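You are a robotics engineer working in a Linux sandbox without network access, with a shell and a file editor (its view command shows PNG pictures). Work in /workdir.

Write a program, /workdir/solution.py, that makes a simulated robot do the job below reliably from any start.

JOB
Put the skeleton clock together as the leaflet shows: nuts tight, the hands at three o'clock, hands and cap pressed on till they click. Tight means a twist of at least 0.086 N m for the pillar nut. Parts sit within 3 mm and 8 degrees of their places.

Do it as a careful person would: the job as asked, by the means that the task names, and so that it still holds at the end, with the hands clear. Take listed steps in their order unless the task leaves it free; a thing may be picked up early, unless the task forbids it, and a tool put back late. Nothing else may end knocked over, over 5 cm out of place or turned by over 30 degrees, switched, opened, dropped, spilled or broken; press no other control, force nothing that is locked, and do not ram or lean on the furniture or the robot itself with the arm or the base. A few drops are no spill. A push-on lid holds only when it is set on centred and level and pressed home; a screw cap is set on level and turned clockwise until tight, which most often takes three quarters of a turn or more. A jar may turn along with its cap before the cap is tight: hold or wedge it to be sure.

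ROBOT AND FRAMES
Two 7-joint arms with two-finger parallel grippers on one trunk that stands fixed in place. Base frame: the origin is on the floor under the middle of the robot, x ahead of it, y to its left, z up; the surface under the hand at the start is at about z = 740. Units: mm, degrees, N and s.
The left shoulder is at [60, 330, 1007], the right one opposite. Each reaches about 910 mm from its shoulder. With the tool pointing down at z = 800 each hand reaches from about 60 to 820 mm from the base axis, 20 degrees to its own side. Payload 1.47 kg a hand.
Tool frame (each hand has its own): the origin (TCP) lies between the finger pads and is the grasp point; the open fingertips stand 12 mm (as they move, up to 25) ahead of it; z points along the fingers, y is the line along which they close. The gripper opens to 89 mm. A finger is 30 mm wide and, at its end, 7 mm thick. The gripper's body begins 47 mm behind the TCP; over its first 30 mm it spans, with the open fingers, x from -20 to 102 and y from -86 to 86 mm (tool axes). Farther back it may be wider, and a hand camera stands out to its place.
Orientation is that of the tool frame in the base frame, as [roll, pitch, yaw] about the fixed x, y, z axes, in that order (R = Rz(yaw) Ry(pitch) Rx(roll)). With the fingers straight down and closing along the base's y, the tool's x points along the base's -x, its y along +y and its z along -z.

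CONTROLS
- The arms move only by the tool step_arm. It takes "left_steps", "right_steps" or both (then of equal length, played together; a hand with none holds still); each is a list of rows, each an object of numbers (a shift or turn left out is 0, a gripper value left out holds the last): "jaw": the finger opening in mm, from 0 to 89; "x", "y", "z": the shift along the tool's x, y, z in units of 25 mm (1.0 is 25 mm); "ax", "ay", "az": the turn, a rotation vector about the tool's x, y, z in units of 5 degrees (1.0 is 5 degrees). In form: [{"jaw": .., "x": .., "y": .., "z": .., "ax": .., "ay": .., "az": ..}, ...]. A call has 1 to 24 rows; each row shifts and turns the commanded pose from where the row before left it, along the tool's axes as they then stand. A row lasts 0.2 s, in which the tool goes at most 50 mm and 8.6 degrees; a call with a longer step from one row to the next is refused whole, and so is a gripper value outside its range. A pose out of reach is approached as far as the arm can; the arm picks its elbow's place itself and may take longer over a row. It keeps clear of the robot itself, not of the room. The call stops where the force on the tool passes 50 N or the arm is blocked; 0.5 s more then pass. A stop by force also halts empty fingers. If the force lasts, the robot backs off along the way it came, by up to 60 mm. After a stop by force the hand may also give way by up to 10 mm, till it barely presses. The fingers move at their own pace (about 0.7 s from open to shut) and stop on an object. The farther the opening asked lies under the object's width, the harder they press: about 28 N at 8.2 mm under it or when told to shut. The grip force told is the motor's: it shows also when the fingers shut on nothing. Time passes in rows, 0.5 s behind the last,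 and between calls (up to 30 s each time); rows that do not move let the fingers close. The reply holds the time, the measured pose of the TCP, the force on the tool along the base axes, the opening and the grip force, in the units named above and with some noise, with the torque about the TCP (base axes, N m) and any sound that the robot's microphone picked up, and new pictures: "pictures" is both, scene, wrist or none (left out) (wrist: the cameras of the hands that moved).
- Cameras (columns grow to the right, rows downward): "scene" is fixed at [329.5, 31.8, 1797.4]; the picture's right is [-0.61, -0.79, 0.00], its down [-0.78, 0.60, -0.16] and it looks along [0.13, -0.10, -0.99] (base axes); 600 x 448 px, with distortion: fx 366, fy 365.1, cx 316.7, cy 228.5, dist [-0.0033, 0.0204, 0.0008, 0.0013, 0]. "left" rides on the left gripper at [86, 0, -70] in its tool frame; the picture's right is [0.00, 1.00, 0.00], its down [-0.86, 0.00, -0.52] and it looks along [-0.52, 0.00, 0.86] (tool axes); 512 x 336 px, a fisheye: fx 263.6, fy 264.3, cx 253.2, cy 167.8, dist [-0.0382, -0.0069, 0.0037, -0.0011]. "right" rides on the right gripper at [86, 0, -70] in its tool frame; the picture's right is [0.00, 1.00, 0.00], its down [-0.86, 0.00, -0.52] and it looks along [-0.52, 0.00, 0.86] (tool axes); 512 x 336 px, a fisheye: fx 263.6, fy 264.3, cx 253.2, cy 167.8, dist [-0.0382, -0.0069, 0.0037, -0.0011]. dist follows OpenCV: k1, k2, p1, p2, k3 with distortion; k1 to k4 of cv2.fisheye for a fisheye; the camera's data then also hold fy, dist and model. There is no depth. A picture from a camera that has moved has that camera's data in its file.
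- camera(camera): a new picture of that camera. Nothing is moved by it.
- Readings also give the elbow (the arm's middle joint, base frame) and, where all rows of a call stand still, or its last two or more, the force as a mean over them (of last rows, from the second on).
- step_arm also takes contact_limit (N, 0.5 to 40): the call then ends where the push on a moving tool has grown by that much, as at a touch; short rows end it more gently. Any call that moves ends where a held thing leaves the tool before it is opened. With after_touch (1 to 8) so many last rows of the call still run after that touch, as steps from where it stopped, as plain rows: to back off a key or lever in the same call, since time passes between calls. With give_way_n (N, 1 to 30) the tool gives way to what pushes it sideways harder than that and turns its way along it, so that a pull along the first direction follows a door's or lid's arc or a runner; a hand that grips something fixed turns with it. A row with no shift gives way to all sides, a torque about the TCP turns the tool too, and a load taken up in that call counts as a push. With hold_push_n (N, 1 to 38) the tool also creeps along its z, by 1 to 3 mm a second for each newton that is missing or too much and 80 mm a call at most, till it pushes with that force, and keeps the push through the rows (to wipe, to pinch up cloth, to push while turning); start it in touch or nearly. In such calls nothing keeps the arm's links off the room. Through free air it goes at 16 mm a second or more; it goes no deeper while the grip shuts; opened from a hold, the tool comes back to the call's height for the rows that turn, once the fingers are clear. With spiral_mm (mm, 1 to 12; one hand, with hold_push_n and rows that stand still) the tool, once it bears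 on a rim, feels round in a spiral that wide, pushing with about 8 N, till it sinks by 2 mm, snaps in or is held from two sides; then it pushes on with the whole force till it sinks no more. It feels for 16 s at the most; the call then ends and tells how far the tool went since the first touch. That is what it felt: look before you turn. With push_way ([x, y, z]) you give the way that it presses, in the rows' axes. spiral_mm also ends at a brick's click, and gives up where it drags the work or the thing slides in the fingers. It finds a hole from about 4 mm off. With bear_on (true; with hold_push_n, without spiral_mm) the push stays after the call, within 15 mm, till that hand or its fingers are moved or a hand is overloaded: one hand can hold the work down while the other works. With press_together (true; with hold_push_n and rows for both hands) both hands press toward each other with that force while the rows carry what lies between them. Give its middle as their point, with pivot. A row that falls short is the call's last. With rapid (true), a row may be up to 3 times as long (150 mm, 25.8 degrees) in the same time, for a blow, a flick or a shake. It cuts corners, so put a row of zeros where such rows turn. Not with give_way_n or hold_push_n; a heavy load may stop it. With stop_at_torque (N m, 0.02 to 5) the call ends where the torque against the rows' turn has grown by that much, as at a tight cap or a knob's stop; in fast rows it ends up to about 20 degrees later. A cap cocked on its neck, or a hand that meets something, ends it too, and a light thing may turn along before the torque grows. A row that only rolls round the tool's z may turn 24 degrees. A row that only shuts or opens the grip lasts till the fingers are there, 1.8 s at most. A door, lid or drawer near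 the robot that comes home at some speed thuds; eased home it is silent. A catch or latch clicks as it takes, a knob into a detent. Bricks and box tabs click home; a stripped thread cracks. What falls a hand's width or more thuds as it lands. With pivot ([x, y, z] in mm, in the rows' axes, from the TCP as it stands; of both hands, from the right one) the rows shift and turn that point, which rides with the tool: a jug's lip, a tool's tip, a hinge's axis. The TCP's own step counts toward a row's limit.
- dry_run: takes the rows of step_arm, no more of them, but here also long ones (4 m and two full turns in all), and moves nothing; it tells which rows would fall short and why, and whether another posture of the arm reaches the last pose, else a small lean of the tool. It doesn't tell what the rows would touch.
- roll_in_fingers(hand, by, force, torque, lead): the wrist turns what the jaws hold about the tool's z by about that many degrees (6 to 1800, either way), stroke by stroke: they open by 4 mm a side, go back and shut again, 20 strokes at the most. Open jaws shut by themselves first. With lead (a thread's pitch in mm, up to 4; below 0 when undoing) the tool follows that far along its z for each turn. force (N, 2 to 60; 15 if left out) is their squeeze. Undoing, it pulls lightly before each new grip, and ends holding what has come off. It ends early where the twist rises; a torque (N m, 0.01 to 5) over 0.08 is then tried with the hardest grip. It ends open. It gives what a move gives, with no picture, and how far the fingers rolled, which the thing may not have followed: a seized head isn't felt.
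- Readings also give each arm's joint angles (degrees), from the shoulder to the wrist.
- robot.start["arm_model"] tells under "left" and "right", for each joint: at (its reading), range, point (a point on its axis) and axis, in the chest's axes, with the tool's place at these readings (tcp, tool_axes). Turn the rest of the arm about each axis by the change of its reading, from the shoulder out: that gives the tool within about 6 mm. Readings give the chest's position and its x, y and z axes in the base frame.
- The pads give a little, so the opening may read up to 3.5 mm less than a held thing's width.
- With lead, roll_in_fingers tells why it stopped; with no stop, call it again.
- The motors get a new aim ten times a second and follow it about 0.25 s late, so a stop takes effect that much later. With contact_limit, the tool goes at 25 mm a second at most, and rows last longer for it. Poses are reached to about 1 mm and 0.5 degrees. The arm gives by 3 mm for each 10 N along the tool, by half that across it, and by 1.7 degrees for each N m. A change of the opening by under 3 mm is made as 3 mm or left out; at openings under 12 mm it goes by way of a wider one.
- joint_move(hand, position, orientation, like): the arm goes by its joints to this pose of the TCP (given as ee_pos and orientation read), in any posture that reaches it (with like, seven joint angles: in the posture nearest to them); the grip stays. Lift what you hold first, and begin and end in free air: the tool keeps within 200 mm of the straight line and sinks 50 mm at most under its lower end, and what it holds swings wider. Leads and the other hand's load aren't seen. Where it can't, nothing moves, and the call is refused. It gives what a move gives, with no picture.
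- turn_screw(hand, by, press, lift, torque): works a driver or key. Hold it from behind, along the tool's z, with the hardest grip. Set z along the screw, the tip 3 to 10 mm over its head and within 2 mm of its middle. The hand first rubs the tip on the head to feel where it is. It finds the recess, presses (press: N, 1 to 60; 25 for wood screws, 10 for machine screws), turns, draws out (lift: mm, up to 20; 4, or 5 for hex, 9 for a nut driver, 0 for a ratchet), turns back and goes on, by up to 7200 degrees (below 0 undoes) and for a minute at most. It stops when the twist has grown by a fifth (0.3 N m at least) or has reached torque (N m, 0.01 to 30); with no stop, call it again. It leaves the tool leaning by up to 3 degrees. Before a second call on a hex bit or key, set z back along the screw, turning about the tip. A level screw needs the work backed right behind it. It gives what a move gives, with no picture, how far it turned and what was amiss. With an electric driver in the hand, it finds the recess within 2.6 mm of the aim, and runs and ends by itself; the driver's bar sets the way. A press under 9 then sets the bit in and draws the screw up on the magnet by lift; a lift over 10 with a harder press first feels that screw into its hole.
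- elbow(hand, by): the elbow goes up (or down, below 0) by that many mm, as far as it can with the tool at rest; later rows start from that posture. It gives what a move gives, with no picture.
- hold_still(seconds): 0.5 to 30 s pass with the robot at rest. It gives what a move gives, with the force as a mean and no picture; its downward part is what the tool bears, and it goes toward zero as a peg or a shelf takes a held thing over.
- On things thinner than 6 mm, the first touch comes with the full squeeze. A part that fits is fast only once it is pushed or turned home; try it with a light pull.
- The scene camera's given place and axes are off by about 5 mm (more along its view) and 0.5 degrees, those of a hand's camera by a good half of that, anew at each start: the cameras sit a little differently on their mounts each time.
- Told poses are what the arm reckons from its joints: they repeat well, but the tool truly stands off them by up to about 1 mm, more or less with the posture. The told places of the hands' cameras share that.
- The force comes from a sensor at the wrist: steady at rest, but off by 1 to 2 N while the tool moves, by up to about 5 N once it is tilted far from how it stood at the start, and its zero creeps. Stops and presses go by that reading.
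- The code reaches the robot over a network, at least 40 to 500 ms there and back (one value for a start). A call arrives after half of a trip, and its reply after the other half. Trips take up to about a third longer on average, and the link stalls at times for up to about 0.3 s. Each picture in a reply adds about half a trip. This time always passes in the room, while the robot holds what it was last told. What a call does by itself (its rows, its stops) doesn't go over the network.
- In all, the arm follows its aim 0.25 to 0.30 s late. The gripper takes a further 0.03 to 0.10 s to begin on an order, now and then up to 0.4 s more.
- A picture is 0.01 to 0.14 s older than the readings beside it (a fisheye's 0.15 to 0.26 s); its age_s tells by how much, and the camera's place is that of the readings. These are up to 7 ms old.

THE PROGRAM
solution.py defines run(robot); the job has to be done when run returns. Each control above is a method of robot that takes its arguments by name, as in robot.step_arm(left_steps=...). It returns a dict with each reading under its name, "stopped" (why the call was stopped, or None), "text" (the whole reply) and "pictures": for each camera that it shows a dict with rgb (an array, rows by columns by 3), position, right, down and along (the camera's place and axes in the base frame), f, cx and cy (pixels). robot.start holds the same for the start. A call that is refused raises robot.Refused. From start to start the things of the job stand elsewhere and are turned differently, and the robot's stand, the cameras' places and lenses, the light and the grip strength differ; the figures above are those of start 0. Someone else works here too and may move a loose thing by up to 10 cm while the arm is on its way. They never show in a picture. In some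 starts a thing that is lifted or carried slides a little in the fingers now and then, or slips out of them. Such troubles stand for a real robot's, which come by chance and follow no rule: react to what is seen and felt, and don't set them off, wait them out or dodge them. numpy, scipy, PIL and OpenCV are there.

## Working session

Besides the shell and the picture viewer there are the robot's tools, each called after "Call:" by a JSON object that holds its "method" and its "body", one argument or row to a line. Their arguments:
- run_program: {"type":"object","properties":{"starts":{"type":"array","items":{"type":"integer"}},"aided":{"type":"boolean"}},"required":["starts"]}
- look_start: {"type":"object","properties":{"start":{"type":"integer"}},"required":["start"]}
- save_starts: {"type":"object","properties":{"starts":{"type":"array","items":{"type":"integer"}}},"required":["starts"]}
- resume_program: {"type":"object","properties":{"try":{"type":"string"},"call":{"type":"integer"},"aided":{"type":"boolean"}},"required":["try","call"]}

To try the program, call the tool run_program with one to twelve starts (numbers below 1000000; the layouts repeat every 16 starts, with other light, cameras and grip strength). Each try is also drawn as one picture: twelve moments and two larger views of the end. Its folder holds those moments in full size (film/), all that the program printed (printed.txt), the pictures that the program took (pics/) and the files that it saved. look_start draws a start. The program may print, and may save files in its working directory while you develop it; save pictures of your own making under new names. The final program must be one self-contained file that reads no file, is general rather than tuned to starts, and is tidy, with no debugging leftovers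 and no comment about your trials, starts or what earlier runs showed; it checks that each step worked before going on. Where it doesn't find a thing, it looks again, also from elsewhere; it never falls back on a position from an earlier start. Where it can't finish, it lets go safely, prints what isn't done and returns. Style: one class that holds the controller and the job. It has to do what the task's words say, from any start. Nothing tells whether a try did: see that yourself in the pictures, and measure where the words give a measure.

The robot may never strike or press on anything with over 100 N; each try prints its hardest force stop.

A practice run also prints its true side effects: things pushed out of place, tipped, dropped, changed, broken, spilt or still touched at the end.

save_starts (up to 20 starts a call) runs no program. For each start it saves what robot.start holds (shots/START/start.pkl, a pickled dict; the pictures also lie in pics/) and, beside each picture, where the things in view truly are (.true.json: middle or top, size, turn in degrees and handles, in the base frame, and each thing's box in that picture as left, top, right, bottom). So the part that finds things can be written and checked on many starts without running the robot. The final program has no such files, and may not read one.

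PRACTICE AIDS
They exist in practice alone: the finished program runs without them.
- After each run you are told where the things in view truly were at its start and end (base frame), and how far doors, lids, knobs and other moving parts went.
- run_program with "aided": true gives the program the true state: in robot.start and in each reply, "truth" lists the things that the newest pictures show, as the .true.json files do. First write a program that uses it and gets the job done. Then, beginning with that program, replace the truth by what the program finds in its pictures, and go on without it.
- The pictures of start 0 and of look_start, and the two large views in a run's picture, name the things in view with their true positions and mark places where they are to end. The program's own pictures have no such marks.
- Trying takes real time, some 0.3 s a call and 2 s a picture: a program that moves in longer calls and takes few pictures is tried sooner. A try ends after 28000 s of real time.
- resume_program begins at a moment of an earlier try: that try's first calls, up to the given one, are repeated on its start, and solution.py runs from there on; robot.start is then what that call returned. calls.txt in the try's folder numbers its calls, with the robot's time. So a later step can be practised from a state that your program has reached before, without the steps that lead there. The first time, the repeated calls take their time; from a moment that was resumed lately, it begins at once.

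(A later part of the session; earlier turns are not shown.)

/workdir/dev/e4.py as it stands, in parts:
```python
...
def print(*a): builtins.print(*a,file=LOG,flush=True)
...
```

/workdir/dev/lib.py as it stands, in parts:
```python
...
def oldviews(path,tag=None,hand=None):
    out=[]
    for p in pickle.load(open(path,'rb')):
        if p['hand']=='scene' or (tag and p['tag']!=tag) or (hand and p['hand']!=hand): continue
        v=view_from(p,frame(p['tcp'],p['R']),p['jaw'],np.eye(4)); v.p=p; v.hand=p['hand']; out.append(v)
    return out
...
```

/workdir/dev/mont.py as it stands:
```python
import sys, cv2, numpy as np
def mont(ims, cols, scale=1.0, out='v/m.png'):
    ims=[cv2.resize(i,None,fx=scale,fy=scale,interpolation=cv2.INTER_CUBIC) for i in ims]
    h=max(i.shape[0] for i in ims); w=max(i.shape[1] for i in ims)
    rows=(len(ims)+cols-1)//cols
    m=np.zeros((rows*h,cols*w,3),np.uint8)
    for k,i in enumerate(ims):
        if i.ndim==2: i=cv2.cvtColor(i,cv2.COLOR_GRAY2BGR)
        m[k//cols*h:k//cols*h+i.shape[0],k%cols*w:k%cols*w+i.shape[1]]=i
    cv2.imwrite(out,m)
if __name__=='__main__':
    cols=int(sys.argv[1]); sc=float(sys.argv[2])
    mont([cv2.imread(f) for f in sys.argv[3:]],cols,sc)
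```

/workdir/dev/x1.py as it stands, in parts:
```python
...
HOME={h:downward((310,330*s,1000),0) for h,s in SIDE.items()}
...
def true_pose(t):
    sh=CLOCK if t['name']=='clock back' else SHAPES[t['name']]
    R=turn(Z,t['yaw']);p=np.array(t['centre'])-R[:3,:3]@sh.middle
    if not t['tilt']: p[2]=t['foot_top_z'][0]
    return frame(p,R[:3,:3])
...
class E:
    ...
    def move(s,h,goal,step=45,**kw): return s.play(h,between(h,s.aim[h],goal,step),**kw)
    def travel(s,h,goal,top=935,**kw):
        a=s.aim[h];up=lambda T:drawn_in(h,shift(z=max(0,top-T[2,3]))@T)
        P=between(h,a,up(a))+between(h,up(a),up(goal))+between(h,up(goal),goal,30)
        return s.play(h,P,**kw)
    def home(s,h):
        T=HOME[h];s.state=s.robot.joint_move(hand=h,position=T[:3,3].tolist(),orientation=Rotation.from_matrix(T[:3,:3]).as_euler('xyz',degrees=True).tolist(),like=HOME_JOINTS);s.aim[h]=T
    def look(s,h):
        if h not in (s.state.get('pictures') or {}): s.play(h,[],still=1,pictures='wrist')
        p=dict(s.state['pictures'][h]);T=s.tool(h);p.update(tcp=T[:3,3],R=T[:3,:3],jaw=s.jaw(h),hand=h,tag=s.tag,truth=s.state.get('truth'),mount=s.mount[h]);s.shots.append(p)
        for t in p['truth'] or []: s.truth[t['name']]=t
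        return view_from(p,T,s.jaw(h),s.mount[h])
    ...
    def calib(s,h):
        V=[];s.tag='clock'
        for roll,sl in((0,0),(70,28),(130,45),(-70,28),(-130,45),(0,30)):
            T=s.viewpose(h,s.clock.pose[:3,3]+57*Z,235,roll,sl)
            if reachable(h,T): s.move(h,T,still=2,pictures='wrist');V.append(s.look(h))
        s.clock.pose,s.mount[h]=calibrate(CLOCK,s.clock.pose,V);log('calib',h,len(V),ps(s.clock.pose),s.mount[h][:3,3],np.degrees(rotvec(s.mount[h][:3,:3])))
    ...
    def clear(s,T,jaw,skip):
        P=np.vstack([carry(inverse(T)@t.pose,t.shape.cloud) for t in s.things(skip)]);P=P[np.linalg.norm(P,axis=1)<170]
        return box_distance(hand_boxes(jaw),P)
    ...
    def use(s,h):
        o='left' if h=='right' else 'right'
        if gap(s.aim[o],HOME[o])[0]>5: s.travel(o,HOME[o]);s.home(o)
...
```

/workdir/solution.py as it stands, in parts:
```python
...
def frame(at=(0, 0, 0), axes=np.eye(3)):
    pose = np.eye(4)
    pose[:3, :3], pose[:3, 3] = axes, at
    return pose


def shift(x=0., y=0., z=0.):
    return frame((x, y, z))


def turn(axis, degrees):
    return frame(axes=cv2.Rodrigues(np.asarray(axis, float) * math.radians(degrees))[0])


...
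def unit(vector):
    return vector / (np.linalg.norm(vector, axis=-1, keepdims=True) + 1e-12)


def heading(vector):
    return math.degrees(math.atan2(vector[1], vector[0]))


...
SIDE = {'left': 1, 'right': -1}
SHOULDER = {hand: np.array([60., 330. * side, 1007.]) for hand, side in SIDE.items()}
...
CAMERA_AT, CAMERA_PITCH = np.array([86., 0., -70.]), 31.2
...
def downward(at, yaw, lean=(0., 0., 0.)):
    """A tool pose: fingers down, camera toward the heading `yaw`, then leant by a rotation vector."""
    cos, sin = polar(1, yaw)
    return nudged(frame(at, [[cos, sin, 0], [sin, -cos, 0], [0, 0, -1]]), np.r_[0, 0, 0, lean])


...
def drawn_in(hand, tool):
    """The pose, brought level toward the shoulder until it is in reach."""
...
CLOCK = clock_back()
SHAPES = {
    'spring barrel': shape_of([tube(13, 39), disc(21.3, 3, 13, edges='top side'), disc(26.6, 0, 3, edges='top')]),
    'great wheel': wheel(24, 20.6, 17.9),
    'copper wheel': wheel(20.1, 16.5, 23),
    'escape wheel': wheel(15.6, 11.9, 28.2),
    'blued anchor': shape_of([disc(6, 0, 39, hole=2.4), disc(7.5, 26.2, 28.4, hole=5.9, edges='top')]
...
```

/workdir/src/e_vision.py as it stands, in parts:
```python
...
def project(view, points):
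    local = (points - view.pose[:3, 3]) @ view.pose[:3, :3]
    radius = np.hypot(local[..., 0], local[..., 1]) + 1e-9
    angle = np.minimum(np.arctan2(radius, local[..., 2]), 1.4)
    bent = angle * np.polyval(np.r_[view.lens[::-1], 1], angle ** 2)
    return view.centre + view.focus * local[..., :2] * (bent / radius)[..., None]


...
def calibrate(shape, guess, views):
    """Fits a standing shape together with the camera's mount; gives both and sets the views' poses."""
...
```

View /workdir/v/m.png

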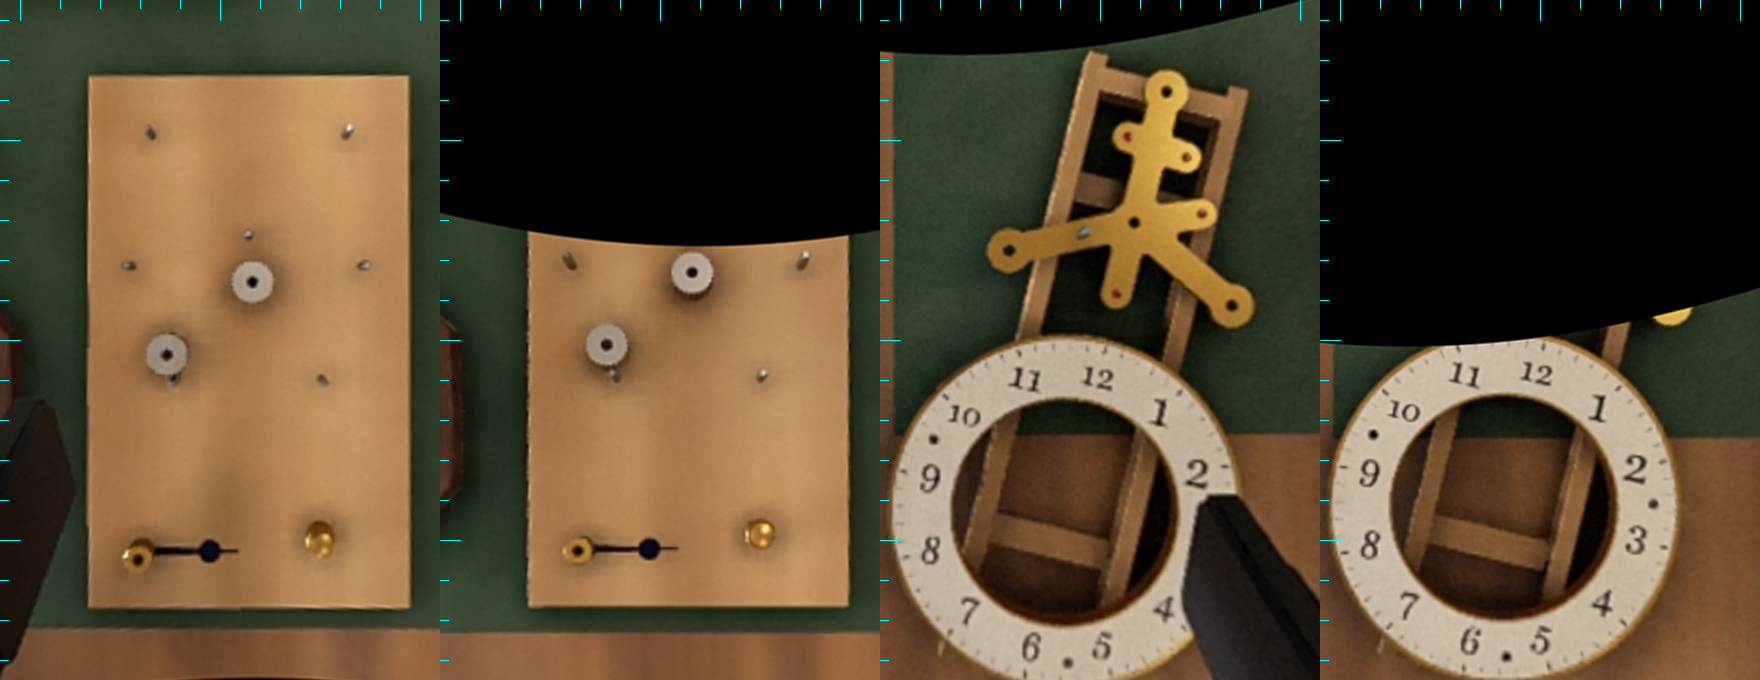

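```bash
cd /workdir && cat > dev/x3.py <<'EOF'
def looking(h,c,dist,side):
    out=c-SHOULDER[h];lean=np.clip((np.hypot(*out[:2])-300)/8,0,31)
    T=downward((0,0,0),heading(out))@turn(Y,lean);R=T[:3,:3]
    along=R@[-math.sin(math.radians(CAMERA_PITCH)),0,math.cos(math.radians(CAMERA_PITCH))]
    return drawn_in(h,frame(c-along*dist-R@CAMERA_AT+side*R[:,1]-(35*unit(out*(1,1,0)) if side else -25*unit(out*(1,1,0))),R))
def run(robot):
    s=E(robot)
    try:
        for h in SIDE: s.home(h)
        T=robot.camera(camera='scene')['truth']+list(robot.start['truth'])
        s.clock=Record(shape=CLOCK,pose=true_pose([t for t in T if t['name']=='clock back'][0]),name='clock');s.parts=[]
        for h,ys in(('right',(-350,-190,-30)),('left',(290,130))):
            s.use(h);s.tag='survey'
            for k,y in enumerate(ys):
                for cx,tl in((470,0),(550,20),(670,31),(790,31))[::1-2*(k%2)]:
                    R=(downward((0,0,0),0)@turn(Y,tl))[:3,:3]
                    s.move(h,drawn_in(h,frame(np.array([cx,y,1000.])-R@CAMERA_AT,R)),still=1,pictures='wrist');s.look(h);T+=s.state['truth']
            s.calib(h);done=[]
            for t in T:
                c=np.array(t['centre'])
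                if (t['tilt'] or t['name']=='minute hand') and t['name'] in SHAPES and (c[1]>0)==(h=='left') and not any(np.linalg.norm(c-d)<10 for d in done):
                    done.append(c);s.tag='close '+t['name']
                    for side in(-70,0,70):
                        for d in range(170,300,10):
                            P=looking(h,c,d,side)
                            if s.clear(P,89,None)>20 and s.clear(P@shift(y=-side/2),89,None)>20: break
                        (s.travel if side<0 else s.move)(h,P,still=1,pictures='wrist',**({'top':900} if side<0 else {}));s.look(h)
            s.travel(h,HOME[h],top=900)
    finally: pickle.dump(s.shots,open('shots.pkl','wb'))
EOF
cat src/[a-e]_*.py dev/x1.py dev/x3.py > solution.py; export OMP_NUM_THREADS=1; python -c "
exec(open('solution.py').read())
print((downward((0,0,0),0)@turn(Y,31))[:3,2])
print(looking('right',np.array([850,-263,759.]),170,70))
"; rm -f log.txt
```

```text
[ 0.52  0.   -0.86]
[[   0.85    0.08    0.51  784.1 ]
 [   0.07   -1.      0.04 -338.84]
 [   0.52    0.     -0.86  824.7 ]
 [   0.      0.      0.      1.  ]]
```

Call:
{"method": "run_program", "body": {
  "starts": [0,1,4,5,6,7,8,9,10,12,13,15],
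  "aided": true
}}

```text
start 0: the program ran to its end; ended at 110 s after 45 calls; force stops 0; side effects: none; picture: runs/010_start0/film.png
truly, at the start (base frame, mm): clock back middle [582.0, 1.0, 797.0], turned -89.0 degrees; spring barrel middle [504.0, -353.0, 760.0], turned 40.0 degrees; great wheel middle [731.0, 69.0, 759.0], turned -179.0 degrees; copper wheel middle [704.0, -343.0, 759.0], turned 164.0 degrees; escape wheel middle [366.0, -130.0, 759.0], turned 153.0 degrees; blued anchor middle [850.0, -263.0, 759.0], turned -68.0 degrees; front plate middle [595.0, 205.0, 760.0], turned -104.0 degrees; small wheel middle [385.0, 11.0, 747.0], turned -152.0 degrees; hour wheel middle [719.0, -56.0, 756.0], turned -81.0 degrees; enamel dial middle [439.0, 245.0, 756.0], turned -104.0 degrees; pillar nut middle [612.0, -166.0, 753.0], turned -169.0 degrees; pillar nut middle [647.0, -207.0, 753.0], turned -146.0 degrees; pillar nut middle [575.0, -328.0, 746.0], turned -90.0 degrees; hour hand middle [514.0, -173.0, 752.0], turned -90.0 degrees; minute hand middle [704.0, -14.0, 744.0], turned -3.0 degrees; centre cap middle [522.0, -240.0, 755.0], turned 174.0 degrees
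truly, at the end (base frame, mm): clock back middle [582.0, 1.0, 797.0], turned -89.0 degrees; spring barrel middle [504.0, -353.0, 760.0], turned 40.0 degrees; great wheel middle [731.0, 69.0, 759.0], turned -179.0 degrees; copper wheel middle [704.0, -343.0, 759.0], turned 164.0 degrees; escape wheel middle [366.0, -130.0, 759.0], turned 153.0 degrees; blued anchor middle [850.0, -263.0, 759.0], turned -68.0 degrees; front plate middle [595.0, 205.0, 760.0], turned -104.0 degrees; small wheel middle [385.0, 11.0, 747.0], turned -152.0 degrees; hour wheel middle [719.0, -56.0, 756.0], turned -81.0 degrees; enamel dial middle [439.0, 245.0, 756.0], turned -104.0 degrees; pillar nut middle [612.0, -166.0, 753.0], turned -169.0 degrees; pillar nut middle [647.0, -207.0, 753.0], turned -146.0 degrees; pillar nut middle [575.0, -328.0, 746.0], turned -90.0 degrees; hour hand middle [514.0, -173.0, 752.0], turned -90.0 degrees; minute hand middle [704.0, -14.0, 744.0], turned -3.0 degrees; centre cap middle [522.0, -240.0, 755.0], turned 174.0 degrees

start 1: the program ran to its end; ended at 109 s after 45 calls; force stops 0; side effects: none; picture: runs/010_start1/film.png
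truly, at the start (base frame, mm): clock back middle [590.0, 50.0, 797.0], turned -90.0 degrees; spring barrel middle [557.0, -333.0, 760.0], turned -16.0 degrees; great wheel middle [671.0, -301.0, 759.0], turned 73.0 degrees; copper wheel middle [868.0, -262.0, 759.0], turned 135.0 degrees; escape wheel middle [615.0, -180.0, 767.0], turned -113.0 degrees; blued anchor middle [751.0, -55.0, 759.0], turned 112.0 degrees; front plate middle [655.0, 304.0, 760.0], turned -83.0 degrees; small wheel middle [361.0, 67.0, 747.0], turned -90.0 degrees; hour wheel middle [417.0, -194.0, 752.0], turned -152.0 degrees; enamel dial middle [495.0, 284.0, 756.0], turned -83.0 degrees; pillar nut middle [603.0, -65.0, 749.0], turned 86.0 degrees; pillar nut middle [550.0, -126.0, 753.0], turned 157.0 degrees; pillar nut middle [566.0, -182.0, 753.0], turned 103.0 degrees; hour hand middle [433.0, 1.0, 744.0], turned -87.0 degrees; minute hand middle [742.0, -13.0, 744.0], turned 92.0 degrees; centre cap middle [520.0, -190.0, 754.0], turned 155.0 degrees
truly, at the end (base frame, mm): clock back middle [590.0, 50.0, 797.0], turned -90.0 degrees; spring barrel middle [557.0, -333.0, 760.0], turned -16.0 degrees; great wheel middle [671.0, -301.0, 759.0], turned 73.0 degrees; copper wheel middle [868.0, -262.0, 759.0], turned 135.0 degrees; escape wheel middle [615.0, -180.0, 767.0], turned -113.0 degrees; blued anchor middle [751.0, -55.0, 759.0], turned 112.0 degrees; front plate middle [655.0, 304.0, 760.0], turned -83.0 degrees; small wheel middle [361.0, 67.0, 747.0], turned -90.0 degrees; hour wheel middle [417.0, -194.0, 752.0], turned -152.0 degrees; enamel dial middle [495.0, 284.0, 756.0], turned -83.0 degrees; pillar nut middle [603.0, -65.0, 749.0], turned 86.0 degrees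; pillar nut middle [550.0, -126.0, 753.0], turned 157.0 degrees; pillar nut middle [566.0, -182.0, 753.0], turned 103.0 degrees; hour hand middle [433.0, 1.0, 744.0], turned -87.0 degrees; minute hand middle [742.0, -13.0, 744.0], turned 92.0 degrees; centre cap middle [520.0, -190.0, 754.0], turned 155.0 degrees

start 4: the program ran to its end; ended at 102 s after 45 calls; force stops 0; side effects: none; picture: runs/010_start4/film.png
truly, at the start (base frame, mm): clock back middle [570.0, 50.0, 797.0], turned -90.0 degrees; spring barrel middle [742.0, 64.0, 764.0], turned -16.0 degrees; great wheel middle [411.0, -249.0, 759.0], turned 167.0 degrees; copper wheel middle [784.0, -229.0, 759.0], turned -99.0 degrees; escape wheel middle [403.0, 117.0, 759.0], turned 145.0 degrees; blued anchor middle [366.0, -118.0, 759.0], turned 11.0 degrees; front plate middle [677.0, 257.0, 760.0], turned -90.0 degrees; small wheel middle [619.0, -220.0, 755.0], turned -170.0 degrees; hour wheel middle [582.0, -291.0, 752.0], turned -57.0 degrees; enamel dial middle [516.0, 256.0, 756.0], turned -90.0 degrees; pillar nut middle [541.0, -122.0, 753.0], turned 176.0 degrees; pillar nut middle [548.0, -155.0, 753.0], turned 90.0 degrees; pillar nut middle [560.0, -225.0, 753.0], turned -2.0 degrees; hour hand middle [352.0, -19.0, 744.0], turned -175.0 degrees; minute hand middle [734.0, 71.0, 744.0], turned 4.0 degrees; centre cap middle [397.0, -179.0, 747.0], turned 139.0 degrees
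truly, at the end (base frame, mm): clock back middle [570.0, 50.0, 797.0], turned -90.0 degrees; spring barrel middle [742.0, 64.0, 764.0], turned -16.0 degrees; great wheel middle [411.0, -249.0, 759.0], turned 167.0 degrees; copper wheel middle [784.0, -229.0, 759.0], turned -99.0 degrees; escape wheel middle [403.0, 117.0, 759.0], turned 145.0 degrees; blued anchor middle [366.0, -118.0, 759.0], turned 11.0 degrees; front plate middle [677.0, 257.0, 760.0], turned -90.0 degrees; small wheel middle [619.0, -220.0, 755.0], turned -170.0 degrees; hour wheel middle [582.0, -291.0, 752.0], turned -57.0 degrees; enamel dial middle [516.0, 256.0, 756.0], turned -90.0 degrees; pillar nut middle [541.0, -122.0, 753.0], turned 176.0 degrees; pillar nut middle [548.0, -155.0, 753.0], turned 90.0 degrees; pillar nut middle [560.0, -225.0, 753.0], turned -2.0 degrees; hour hand middle [352.0, -19.0, 744.0], turned -175.0 degrees; minute hand middle [734.0, 71.0, 744.0], turned 4.0 degrees; centre cap middle [397.0, -179.0, 747.0], turned 139.0 degrees

start 5: the program ran to its end; ended at 93 s after 41 calls; force stops 0; side effects: none; picture: runs/010_start5/film.png
truly, at the start (base frame, mm): clock back middle [690.0, 50.0, 797.0], turned -90.0 degrees; spring barrel middle [840.0, 129.0, 760.0], turned 123.0 degrees; great wheel middle [839.0, -79.0, 767.0], turned -72.0 degrees; copper wheel middle [478.0, -119.0, 759.0], turned 7.0 degrees; escape wheel middle [526.0, -38.0, 759.0], turned 144.0 degrees; blued anchor middle [477.0, -232.0, 759.0], turned 168.0 degrees; front plate middle [775.0, 286.0, 760.0], turned -81.0 degrees; small wheel middle [775.0, -323.0, 747.0], turned 165.0 degrees; hour wheel middle [847.0, -291.0, 752.0], turned -172.0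 degrees; enamel dial middle [616.0, 260.0, 756.0], turned -81.0 degrees; pillar nut middle [702.0, -58.0, 750.0], turned 3.0 degrees; pillar nut middle [651.0, -160.0, 753.0], turned -91.0 degrees; pillar nut middle [662.0, -299.0, 746.0], turned 114.0 degrees; hour hand middle [635.0, -83.0, 752.0], turned -21.0 degrees; minute hand middle [840.0, 19.0, 744.0], turned 15.0 degrees; centre cap middle [700.0, -310.0, 747.0], turned 144.0 degrees
truly, at the end (base frame, mm): clock back middle [690.0, 50.0, 797.0], turned -90.0 degrees; spring barrel middle [840.0, 129.0, 760.0], turned 123.0 degrees; great wheel middle [839.0, -79.0, 767.0], turned -72.0 degrees; copper wheel middle [478.0, -119.0, 759.0], turned 7.0 degrees; escape wheel middle [526.0, -38.0, 759.0], turned 144.0 degrees; blued anchor middle [477.0, -232.0, 759.0], turned 168.0 degrees; front plate middle [775.0, 286.0, 760.0], turned -81.0 degrees; small wheel middle [775.0, -323.0, 747.0], turned 165.0 degrees; hour wheel middle [847.0, -291.0, 752.0], turned -172.0 degrees; enamel dial middle [616.0, 260.0, 756.0], turned -81.0 degrees; pillar nut middle [702.0, -58.0, 750.0], turned 3.0 degrees; pillar nut middle [651.0, -160.0, 753.0], turned -91.0 degrees; pillar nut middle [662.0, -299.0, 746.0], turned 114.0 degrees; hour hand middle [635.0, -83.0, 752.0], turned -21.0 degrees; minute hand middle [840.0, 19.0, 744.0], turned 15.0 degrees; centre cap middle [700.0, -310.0, 747.0], turned 144.0 degrees

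start 6: the program ran to its end; ended at 118 s after 48 calls; force stops 0; side effects: none; picture: runs/010_start6/film.png
truly, at the start (base frame, mm): clock back middle [667.0, 146.0, 797.0], turned 91.0 degrees; spring barrel middle [768.0, -263.0, 760.0], turned 136.0 degrees; great wheel middle [834.0, 210.0, 759.0], turned -134.0 degrees; copper wheel middle [517.0, -143.0, 759.0], turned -17.0 degrees; escape wheel middle [693.0, -130.0, 767.0], turned -84.0 degrees; blued anchor middle [564.0, -120.0, 747.0], turned -170.0 degrees; front plate middle [772.0, 446.0, 755.0], turned -16.0 degrees; small wheel middle [866.0, 74.0, 747.0], turned 99.0 degrees; hour wheel middle [471.0, 50.0, 752.0], turned -57.0 degrees; enamel dial middle [586.0, 390.0, 756.0], turned -99.0 degrees; pillar nut middle [704.0, 21.0, 753.0], turned -1.0 degrees; pillar nut middle [674.0, -76.0, 753.0], turned -33.0 degrees; pillar nut middle [676.0, -198.0, 746.0], turned -26.0 degrees; hour hand middle [575.0, -47.0, 746.0], turned -86.0 degrees; minute hand middle [804.0, 104.0, 744.0], turned -3.0 degrees; centre cap middle [446.0, -58.0, 747.0], turned -49.0 degrees
truly, at the end (base frame, mm): clock back middle [667.0, 146.0, 797.0], turned 91.0 degrees; spring barrel middle [768.0, -263.0, 760.0], turned 136.0 degrees; great wheel middle [834.0, 210.0, 759.0], turned -134.0 degrees; copper wheel middle [517.0, -143.0, 759.0], turned -17.0 degrees; escape wheel middle [693.0, -130.0, 767.0], turned -84.0 degrees; blued anchor middle [564.0, -120.0, 747.0], turned -170.0 degrees; front plate middle [772.0, 446.0, 755.0], turned -16.0 degrees; small wheel middle [866.0, 74.0, 747.0], turned 99.0 degrees; hour wheel middle [471.0, 50.0, 752.0], turned -57.0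 degrees; enamel dial middle [586.0, 390.0, 756.0], turned -99.0 degrees; pillar nut middle [704.0, 21.0, 753.0], turned -1.0 degrees; pillar nut middle [674.0, -76.0, 753.0], turned -33.0 degrees; pillar nut middle [676.0, -198.0, 746.0], turned -26.0 degrees; hour hand middle [575.0, -47.0, 746.0], turned -86.0 degrees; minute hand middle [804.0, 104.0, 744.0], turned -3.0 degrees; centre cap middle [446.0, -58.0, 747.0], turned -49.0 degrees

start 7: the program ran to its end; ended at 100 s after 45 calls; force stops 0; side effects: none; picture: runs/010_start7/film.png
truly, at the start (base frame, mm): clock back middle [590.0, 50.0, 797.0], turned -90.0 degrees; spring barrel middle [892.0, -231.0, 760.0], turned 178.0 degrees; great wheel middle [383.0, -68.0, 759.0], turned 107.0 degrees; copper wheel middle [597.0, -300.0, 759.0], turned -150.0 degrees; escape wheel middle [762.0, -25.0, 759.0], turned -99.0 degrees; blued anchor middle [389.0, -180.0, 759.0], turned -62.0 degrees; front plate middle [734.0, 258.0, 760.0], turned -90.0 degrees; small wheel middle [444.0, 164.0, 747.0], turned 104.0 degrees; hour wheel middle [618.0, -221.0, 760.0], turned 52.0 degrees; enamel dial middle [572.0, 258.0, 756.0], turned -90.0 degrees; pillar nut middle [583.0, -69.0, 751.0], turned -135.0 degrees; pillar nut middle [582.0, -138.0, 753.0], turned 118.0 degrees; pillar nut middle [548.0, -210.0, 753.0], turned 90.0 degrees; hour hand middle [387.0, 35.0, 744.0], turned 47.0 degrees; minute hand middle [738.0, 40.0, 744.0], turned 5.0 degrees; centre cap middle [384.0, -225.0, 747.0], turned -80.0 degrees
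truly, at the end (base frame, mm): clock back middle [590.0, 50.0, 797.0], turned -90.0 degrees; spring barrel middle [892.0, -231.0, 760.0], turned 178.0 degrees; great wheel middle [383.0, -68.0, 759.0], turned 107.0 degrees; copper wheel middle [597.0, -300.0, 759.0], turned -150.0 degrees; escape wheel middle [762.0, -25.0, 759.0], turned -99.0 degrees; blued anchor middle [389.0, -180.0, 759.0], turned -62.0 degrees; front plate middle [734.0, 258.0, 760.0], turned -90.0 degrees; small wheel middle [444.0, 164.0, 747.0], turned 104.0 degrees; hour wheel middle [618.0, -221.0, 760.0], turned 52.0 degrees; enamel dial middle [572.0, 258.0, 756.0], turned -90.0 degrees; pillar nut middle [583.0, -69.0, 751.0], turned -135.0 degrees; pillar nut middle [582.0, -138.0, 753.0], turned 118.0 degrees; pillar nut middle [548.0, -210.0, 753.0], turned 90.0 degrees; hour hand middle [387.0, 35.0, 744.0], turned 47.0 degrees; minute hand middle [738.0, 40.0, 744.0], turned 5.0 degrees; centre cap middle [384.0, -225.0, 747.0], turned -80.0 degrees

start 8: the program ran to its end; ended at 106 s after 45 calls; force stops 0; side effects: none; picture: runs/010_start8/film.png
truly, at the start (base frame, mm): clock back middle [564.0, -51.0, 797.0], turned -91.0 degrees; spring barrel middle [662.0, -391.0, 760.0], turned 70.0 degrees; great wheel middle [418.0, -133.0, 759.0], turned -131.0 degrees; copper wheel middle [689.0, -71.0, 756.0], turned 137.0 degrees; escape wheel middle [699.0, 67.0, 759.0], turned 125.0 degrees; blued anchor middle [408.0, -229.0, 759.0], turned 114.0 degrees; front plate middle [693.0, 182.0, 760.0], turned -89.0 degrees; small wheel middle [347.0, -182.0, 747.0], turned 36.0 degrees; hour wheel middle [816.0, -350.0, 752.0], turned 120.0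 degrees; enamel dial middle [532.0, 180.0, 756.0], turned -89.0 degrees; pillar nut middle [626.0, -195.0, 753.0], turned 40.0 degrees; pillar nut middle [551.0, -238.0, 753.0], turned 5.0 degrees; pillar nut middle [589.0, -365.0, 746.0], turned -156.0 degrees; hour hand middle [503.0, -221.0, 752.0], turned -90.0 degrees; minute hand middle [715.0, -89.0, 744.0], turned 6.0 degrees; centre cap middle [423.0, -278.0, 747.0], turned 38.0 degrees
truly, at the end (base frame, mm): clock back middle [564.0, -51.0, 797.0], turned -91.0 degrees; spring barrel middle [662.0, -391.0, 760.0], turned 70.0 degrees; great wheel middle [418.0, -133.0, 759.0], turned -131.0 degrees; copper wheel middle [689.0, -71.0, 756.0], turned 137.0 degrees; escape wheel middle [699.0, 67.0, 759.0], turned 125.0 degrees; blued anchor middle [408.0, -229.0, 759.0], turned 114.0 degrees; front plate middle [693.0, 182.0, 760.0], turned -89.0 degrees; small wheel middle [347.0, -182.0, 747.0], turned 36.0 degrees; hour wheel middle [816.0, -350.0, 752.0], turned 120.0 degrees; enamel dial middle [532.0, 180.0, 756.0], turned -89.0 degrees; pillar nut middle [626.0, -195.0, 753.0], turned 40.0 degrees; pillar nut middle [551.0, -238.0, 753.0], turned 5.0 degrees; pillar nut middle [589.0, -365.0, 746.0], turned -156.0 degrees; hour hand middle [503.0, -221.0, 752.0], turned -90.0 degrees; minute hand middle [715.0, -89.0, 744.0], turned 6.0 degrees; centre cap middle [423.0, -278.0, 747.0], turned 38.0 degrees

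start 9: the program ran to its end; ended at 106 s after 45 calls; force stops 0; side effects: none; picture: runs/010_start9/film.png
truly, at the start (base frame, mm): clock back middle [541.0, -50.0, 797.0], turned 88.0 degrees; spring barrel middle [717.0, -69.0, 760.0], turned -14.0 degrees; great wheel middle [797.0, -193.0, 767.0], turned 75.0 degrees; copper wheel middle [779.0, -395.0, 759.0], turned 74.0 degrees; escape wheel middle [475.0, -322.0, 759.0], turned 179.0 degrees; blued anchor middle [799.0, -138.0, 748.0], turned 1.0 degrees; front plate middle [700.0, 193.0, 760.0], turned -94.0 degrees; small wheel middle [682.0, 66.0, 747.0], turned -33.0 degrees; hour wheel middle [706.0, -368.0, 752.0], turned -98.0 degrees; enamel dial middle [539.0, 204.0, 756.0], turned -94.0 degrees; pillar nut middle [622.0, -177.0, 753.0], turned 140.0 degrees; pillar nut middle [610.0, -228.0, 753.0], turned -126.0 degrees; pillar nut middle [593.0, -325.0, 753.0], turned -29.0 degrees; hour hand middle [454.0, -225.0, 744.0], turned -109.0 degrees; minute hand middle [798.0, -72.0, 744.0], turned -12.0 degrees; centre cap middle [526.0, -377.0, 747.0], turned -28.0 degrees
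truly, at the end (base frame, mm): clock back middle [541.0, -50.0, 797.0], turned 88.0 degrees; spring barrel middle [717.0, -69.0, 760.0], turned -14.0 degrees; great wheel middle [797.0, -193.0, 767.0], turned 75.0 degrees; copper wheel middle [779.0, -395.0, 759.0], turned 74.0 degrees; escape wheel middle [475.0, -322.0, 759.0], turned 179.0 degrees; blued anchor middle [799.0, -138.0, 748.0], turned 1.0 degrees; front plate middle [700.0, 193.0, 760.0], turned -94.0 degrees; small wheel middle [682.0, 66.0, 747.0], turned -33.0 degrees; hour wheel middle [706.0, -368.0, 752.0], turned -98.0 degrees; enamel dial middle [539.0, 204.0, 756.0], turned -94.0 degrees; pillar nut middle [622.0, -177.0, 753.0], turned 140.0 degrees; pillar nut middle [610.0, -228.0, 753.0], turned -126.0 degrees; pillar nut middle [593.0, -325.0, 753.0], turned -29.0 degrees; hour hand middle [454.0, -225.0, 744.0], turned -109.0 degrees; minute hand middle [798.0, -72.0, 744.0], turned -12.0 degrees; centre cap middle [526.0, -377.0, 747.0], turned -28.0 degrees

start 10: the program ran to its end; ended at 117 s after 45 calls; force stops 0; side effects: none; picture: runs/010_start10/film.png
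truly, at the start (base frame, mm): clock back middle [622.0, 158.0, 797.0], turned -87.0 degrees; spring barrel middle [712.0, -225.0, 760.0], turned 87.0 degrees; great wheel middle [767.0, 156.0, 759.0], turned 80.0 degrees; copper wheel middle [543.0, -29.0, 767.0], turned -106.0 degrees; escape wheel middle [750.0, -159.0, 759.0], turned 95.0 degrees; blued anchor middle [812.0, -197.0, 759.0], turned -78.0 degrees; front plate middle [720.0, 418.0, 760.0], turned -80.0 degrees; small wheel middle [539.0, -89.0, 755.0], turned -63.0 degrees; hour wheel middle [693.0, -64.0, 760.0], turned 97.0 degrees; enamel dial middle [561.0, 391.0, 756.0], turned -80.0 degrees; pillar nut middle [610.0, 37.0, 750.0], turned 1.0 degrees; pillar nut middle [606.0, -25.0, 753.0], turned -7.0 degrees; pillar nut middle [490.0, -116.0, 746.0], turned 168.0 degrees; hour hand middle [471.0, 43.0, 744.0], turned -15.0 degrees; minute hand middle [787.0, 133.0, 744.0], turned -3.0 degrees; centre cap middle [565.0, -151.0, 747.0], turned -5.0 degrees
truly, at the end (base frame, mm): clock back middle [622.0, 158.0, 797.0], turned -87.0 degrees; spring barrel middle [712.0, -225.0, 760.0], turned 87.0 degrees; great wheel middle [767.0, 156.0, 759.0], turned 80.0 degrees; copper wheel middle [543.0, -29.0, 767.0], turned -106.0 degrees; escape wheel middle [750.0, -159.0, 759.0], turned 95.0 degrees; blued anchor middle [812.0, -197.0, 759.0], turned -78.0 degrees; front plate middle [720.0, 418.0, 760.0], turned -80.0 degrees; small wheel middle [539.0, -89.0, 755.0], turned -63.0 degrees; hour wheel middle [693.0, -64.0, 760.0], turned 97.0 degrees; enamel dial middle [561.0, 391.0, 756.0], turned -80.0 degrees; pillar nut middle [610.0, 37.0, 750.0], turned 1.0 degrees; pillar nut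 middle [606.0, -25.0, 753.0], turned -7.0 degrees; pillar nut middle [490.0, -116.0, 746.0], turned 168.0 degrees; hour hand middle [471.0, 43.0, 744.0], turned -15.0 degrees; minute hand middle [787.0, 133.0, 744.0], turned -3.0 degrees; centre cap middle [565.0, -151.0, 747.0], turned -5.0 degrees

start 12: the program ran to its end; ended at 106 s after 45 calls; force stops 0; side effects: none; picture: runs/010_start12/film.png
truly, at the start (base frame, mm): clock back middle [585.0, 39.0, 797.0], turned -90.0 degrees; spring barrel middle [529.0, -206.0, 767.0], turned 14.0 degrees; great wheel middle [866.0, -209.0, 759.0], turned -34.0 degrees; copper wheel middle [716.0, -263.0, 756.0], turned -178.0 degrees; escape wheel middle [548.0, -328.0, 759.0], turned 102.0 degrees; blued anchor middle [629.0, -364.0, 759.0], turned -92.0 degrees; front plate middle [632.0, 307.0, 760.0], turned -88.0 degrees; small wheel middle [393.0, -145.0, 747.0], turned -147.0 degrees; hour wheel middle [690.0, -314.0, 752.0], turned 161.0 degrees; enamel dial middle [471.0, 302.0, 756.0], turned -88.0 degrees; pillar nut middle [632.0, -102.0, 753.0], turned 106.0 degrees; pillar nut middle [582.0, -124.0, 753.0], turned -12.0 degrees; pillar nut middle [598.0, -225.0, 753.0], turned -41.0 degrees; hour hand middle [476.0, -94.0, 752.0], turned 140.0 degrees; minute hand middle [741.0, 6.0, 744.0], turned 149.0 degrees; centre cap middle [406.0, -202.0, 747.0], turned -178.0 degrees
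truly, at the end (base frame, mm): clock back middle [585.0, 39.0, 797.0], turned -90.0 degrees; spring barrel middle [529.0, -206.0, 767.0], turned 14.0 degrees; great wheel middle [866.0, -209.0, 759.0], turned -34.0 degrees; copper wheel middle [716.0, -263.0, 756.0], turned -178.0 degrees; escape wheel middle [548.0, -328.0, 759.0], turned 102.0 degrees; blued anchor middle [629.0, -364.0, 759.0], turned -92.0 degrees; front plate middle [632.0, 307.0, 760.0], turned -88.0 degrees; small wheel middle [393.0, -145.0, 747.0], turned -147.0 degrees; hour wheel middle [690.0, -314.0, 752.0], turned 161.0 degrees; enamel dial middle [471.0, 302.0, 756.0], turned -88.0 degrees; pillar nut middle [632.0, -102.0, 753.0], turned 106.0 degrees; pillar nut middle [582.0, -124.0, 753.0], turned -12.0 degrees; pillar nut middle [598.0, -225.0, 753.0], turned -41.0 degrees; hour hand middle [476.0, -94.0, 752.0], turned 140.0 degrees; minute hand middle [741.0, 6.0, 744.0], turned 149.0 degrees; centre cap middle [406.0, -202.0, 747.0], turned -178.0 degrees

start 13: the program ran to its end; ended at 103 s after 45 calls; force stops 0; side effects: none; picture: runs/010_start13/film.png
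truly, at the start (base frame, mm): clock back middle [596.0, 10.0, 797.0], turned -87.0 degrees; spring barrel middle [309.0, -222.0, 760.0], turned 9.0 degrees; great wheel middle [785.0, -260.0, 759.0], turned 104.0 degrees; copper wheel middle [783.0, -338.0, 759.0], turned -58.0 degrees; escape wheel middle [730.0, -117.0, 759.0], turned -100.0 degrees; blued anchor middle [342.0, -112.0, 759.0], turned 85.0 degrees; front plate middle [680.0, 259.0, 760.0], turned -78.0 degrees; small wheel middle [418.0, -230.0, 747.0], turned -177.0 degrees; hour wheel middle [373.0, -30.0, 752.0], turned -34.0 degrees; enamel dial middle [522.0, 226.0, 756.0], turned -78.0 degrees; pillar nut middle [589.0, -183.0, 753.0], turned -117.0 degrees; pillar nut middle [548.0, -205.0, 753.0], turned 90.0 degrees; pillar nut middle [599.0, -374.0, 746.0], turned 119.0 degrees; hour hand middle [508.0, -200.0, 752.0], turned -104.0 degrees; minute hand middle [741.0, -42.0, 744.0], turned -3.0 degrees; centre cap middle [634.0, -305.0, 747.0], turned -158.0 degrees
truly, at the end (base frame, mm): clock back middle [596.0, 10.0, 797.0], turned -87.0 degrees; spring barrel middle [309.0, -222.0, 760.0], turned 9.0 degrees; great wheel middle [785.0, -260.0, 759.0], turned 104.0 degrees; copper wheel middle [783.0, -338.0, 759.0], turned -58.0 degrees; escape wheel middle [730.0, -117.0, 759.0], turned -100.0 degrees; blued anchor middle [342.0, -112.0, 759.0], turned 85.0 degrees; front plate middle [680.0, 259.0, 760.0], turned -78.0 degrees; small wheel middle [418.0, -230.0, 747.0], turned -177.0 degrees; hour wheel middle [373.0, -30.0, 752.0], turned -34.0 degrees; enamel dial middle [522.0, 226.0, 756.0], turned -78.0 degrees; pillar nut middle [589.0, -183.0, 753.0], turned -117.0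 degrees; pillar nut middle [548.0, -205.0, 753.0], turned 90.0 degrees; pillar nut middle [599.0, -374.0, 746.0], turned 119.0 degrees; hour hand middle [508.0, -200.0, 752.0], turned -104.0 degrees; minute hand middle [741.0, -42.0, 744.0], turned -3.0 degrees; centre cap middle [634.0, -305.0, 747.0], turned -158.0 degrees

start 15: the program ran to its end; ended at 102 s after 45 calls; force stops 0; side effects: none; picture: runs/010_start15/film.png
truly, at the start (base frame, mm): clock back middle [602.0, 103.0, 797.0], turned -90.0 degrees; spring barrel middle [617.0, -44.0, 767.0], turned -91.0 degrees; great wheel middle [720.0, -262.0, 759.0], turned 124.0 degrees; copper wheel middle [327.0, 6.0, 759.0], turned -162.0 degrees; escape wheel middle [763.0, -116.0, 755.0], turned -71.0 degrees; blued anchor middle [749.0, 68.0, 759.0], turned -47.0 degrees; front plate middle [771.0, 424.0, 753.0], turned -92.0 degrees; small wheel middle [447.0, 200.0, 747.0], turned 130.0 degrees; hour wheel middle [408.0, 125.0, 752.0], turned -170.0 degrees; enamel dial middle [558.0, 376.0, 756.0], turned -102.0 degrees; pillar nut middle [548.0, -50.0, 753.0], turned 90.0 degrees; pillar nut middle [610.0, -118.0, 753.0], turned -45.0 degrees; pillar nut middle [531.0, -222.0, 746.0], turned -67.0 degrees; hour hand middle [530.0, -100.0, 752.0], turned -87.0 degrees; minute hand middle [777.0, -44.0, 744.0], turned 171.0 degrees; centre cap middle [415.0, -118.0, 747.0], turned -67.0 degrees
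truly, at the end (base frame, mm): clock back middle [602.0, 103.0, 797.0], turned -90.0 degrees; spring barrel middle [617.0, -44.0, 767.0], turned -91.0 degrees; great wheel middle [720.0, -262.0, 759.0], turned 124.0 degrees; copper wheel middle [327.0, 6.0, 759.0], turned -162.0 degrees; escape wheel middle [763.0, -116.0, 755.0], turned -71.0 degrees; blued anchor middle [749.0, 68.0, 759.0], turned -47.0 degrees; front plate middle [771.0, 424.0, 753.0], turned -92.0 degrees; small wheel middle [447.0, 200.0, 747.0], turned 130.0 degrees; hour wheel middle [408.0, 125.0, 752.0], turned -170.0 degrees; enamel dial middle [558.0, 376.0, 756.0], turned -102.0 degrees; pillar nut middle [548.0, -50.0, 753.0], turned 90.0 degrees; pillar nut middle [610.0, -118.0, 753.0], turned -45.0 degrees; pillar nut middle [531.0, -222.0, 746.0], turned -67.0 degrees; hour hand middle [530.0, -100.0, 752.0], turned -87.0 degrees; minute hand middle [777.0, -44.0, 744.0], turned 171.0 degrees; centre cap middle [415.0, -118.0, 747.0], turned -67.0 degrees
```

```bash
cd /workdir; ls runs | tail -12 | tr '\n' ' '; grep -h -A0 "\.\." runs/010_*/log.txt | head
```

```text
010_start0 010_start1 010_start10 010_start12 010_start13 010_start15 010_start4 010_start5 010_start6 010_start7 010_start8 010_start9 
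```

```bash
cd /workdir
cat >> dev/lib.py <<'EOF'
STARTS=[0,1,4,5,6,7,8,9,10,12,13,15]
def load(s):
    A=oldviews(f'/workdir/runs/010_start{s}/shots.pkl');T={}
    for h in SIDE:
        V=[v for v in A if v.hand==h and v.p['tag']=='clock'];t=[t for v in V for t in v.p['truth'] if t['name']=='clock back'][0]
        pose,m=calibrate(CLOCK,true_pose(t),V)
        for v in A:
            if v.hand==h: v.pose=v.told@m
    for v in A:
        v.tag=v.p['tag']
        for t in v.p['truth']: T[(t['name'],)+tuple(np.round(np.array(t['centre'])/1))]=t
    L=[]
    for t in T.values():
        if not any(u['name']==t['name'] and np.linalg.norm(np.subtract(u['centre'],t['centre']))<5 for u in L): L.append(t)
    return A,L
def cached(s):
    import os
    f=f'/tmp/c{s}.pkl'
    if not os.path.exists(f):
        A,L=load(s)
        for v in A: v.image=None
        pickle.dump((A,L),open(f,'wb'))
    A,L=pickle.load(open(f,'rb'))
    for v in A: v.image=cv2.GaussianBlur(v.p['rgb'].astype(np.float32),(0,0),.6)
    return A,L
def crop(v,c,half,n=150):
    c=np.array(c,float);d=unit(c-v.pose[:3,3]);u=unit(np.cross(d,X));w=np.cross(d,u);a=np.linspace(-half,half,n)
    return cv2.remap(v.p['rgb'][...,::-1],project(v,c+a[None,:,None]*u+a[:,None,None]*w).astype(np.float32),None,cv2.INTER_CUBIC)
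EOF
cat > dev/t3.py <<'EOF'
from lib import *
ims=[]
for s in STARTS:
    A,L=cached(s)
    for t in L:
        if t['tilt']:
            V=[v for v in A if v.tag=='close '+t['name']]
            for v in V[::2][:2]:
                im=crop(v,t['centre'],max(max(t['size'])*.7,25),180);cv2.putText(im,f"{s} {t['name'][:9]} {t['tilt']}",(2,12),0,.45,(255,255,0));ims.append(im)
mont(ims,8,1)
EOF
export OMP_NUM_THREADS=1 OPENBLAS_NUM_THREADS=1; python dev/t3.py
```

```text
(no output)
```

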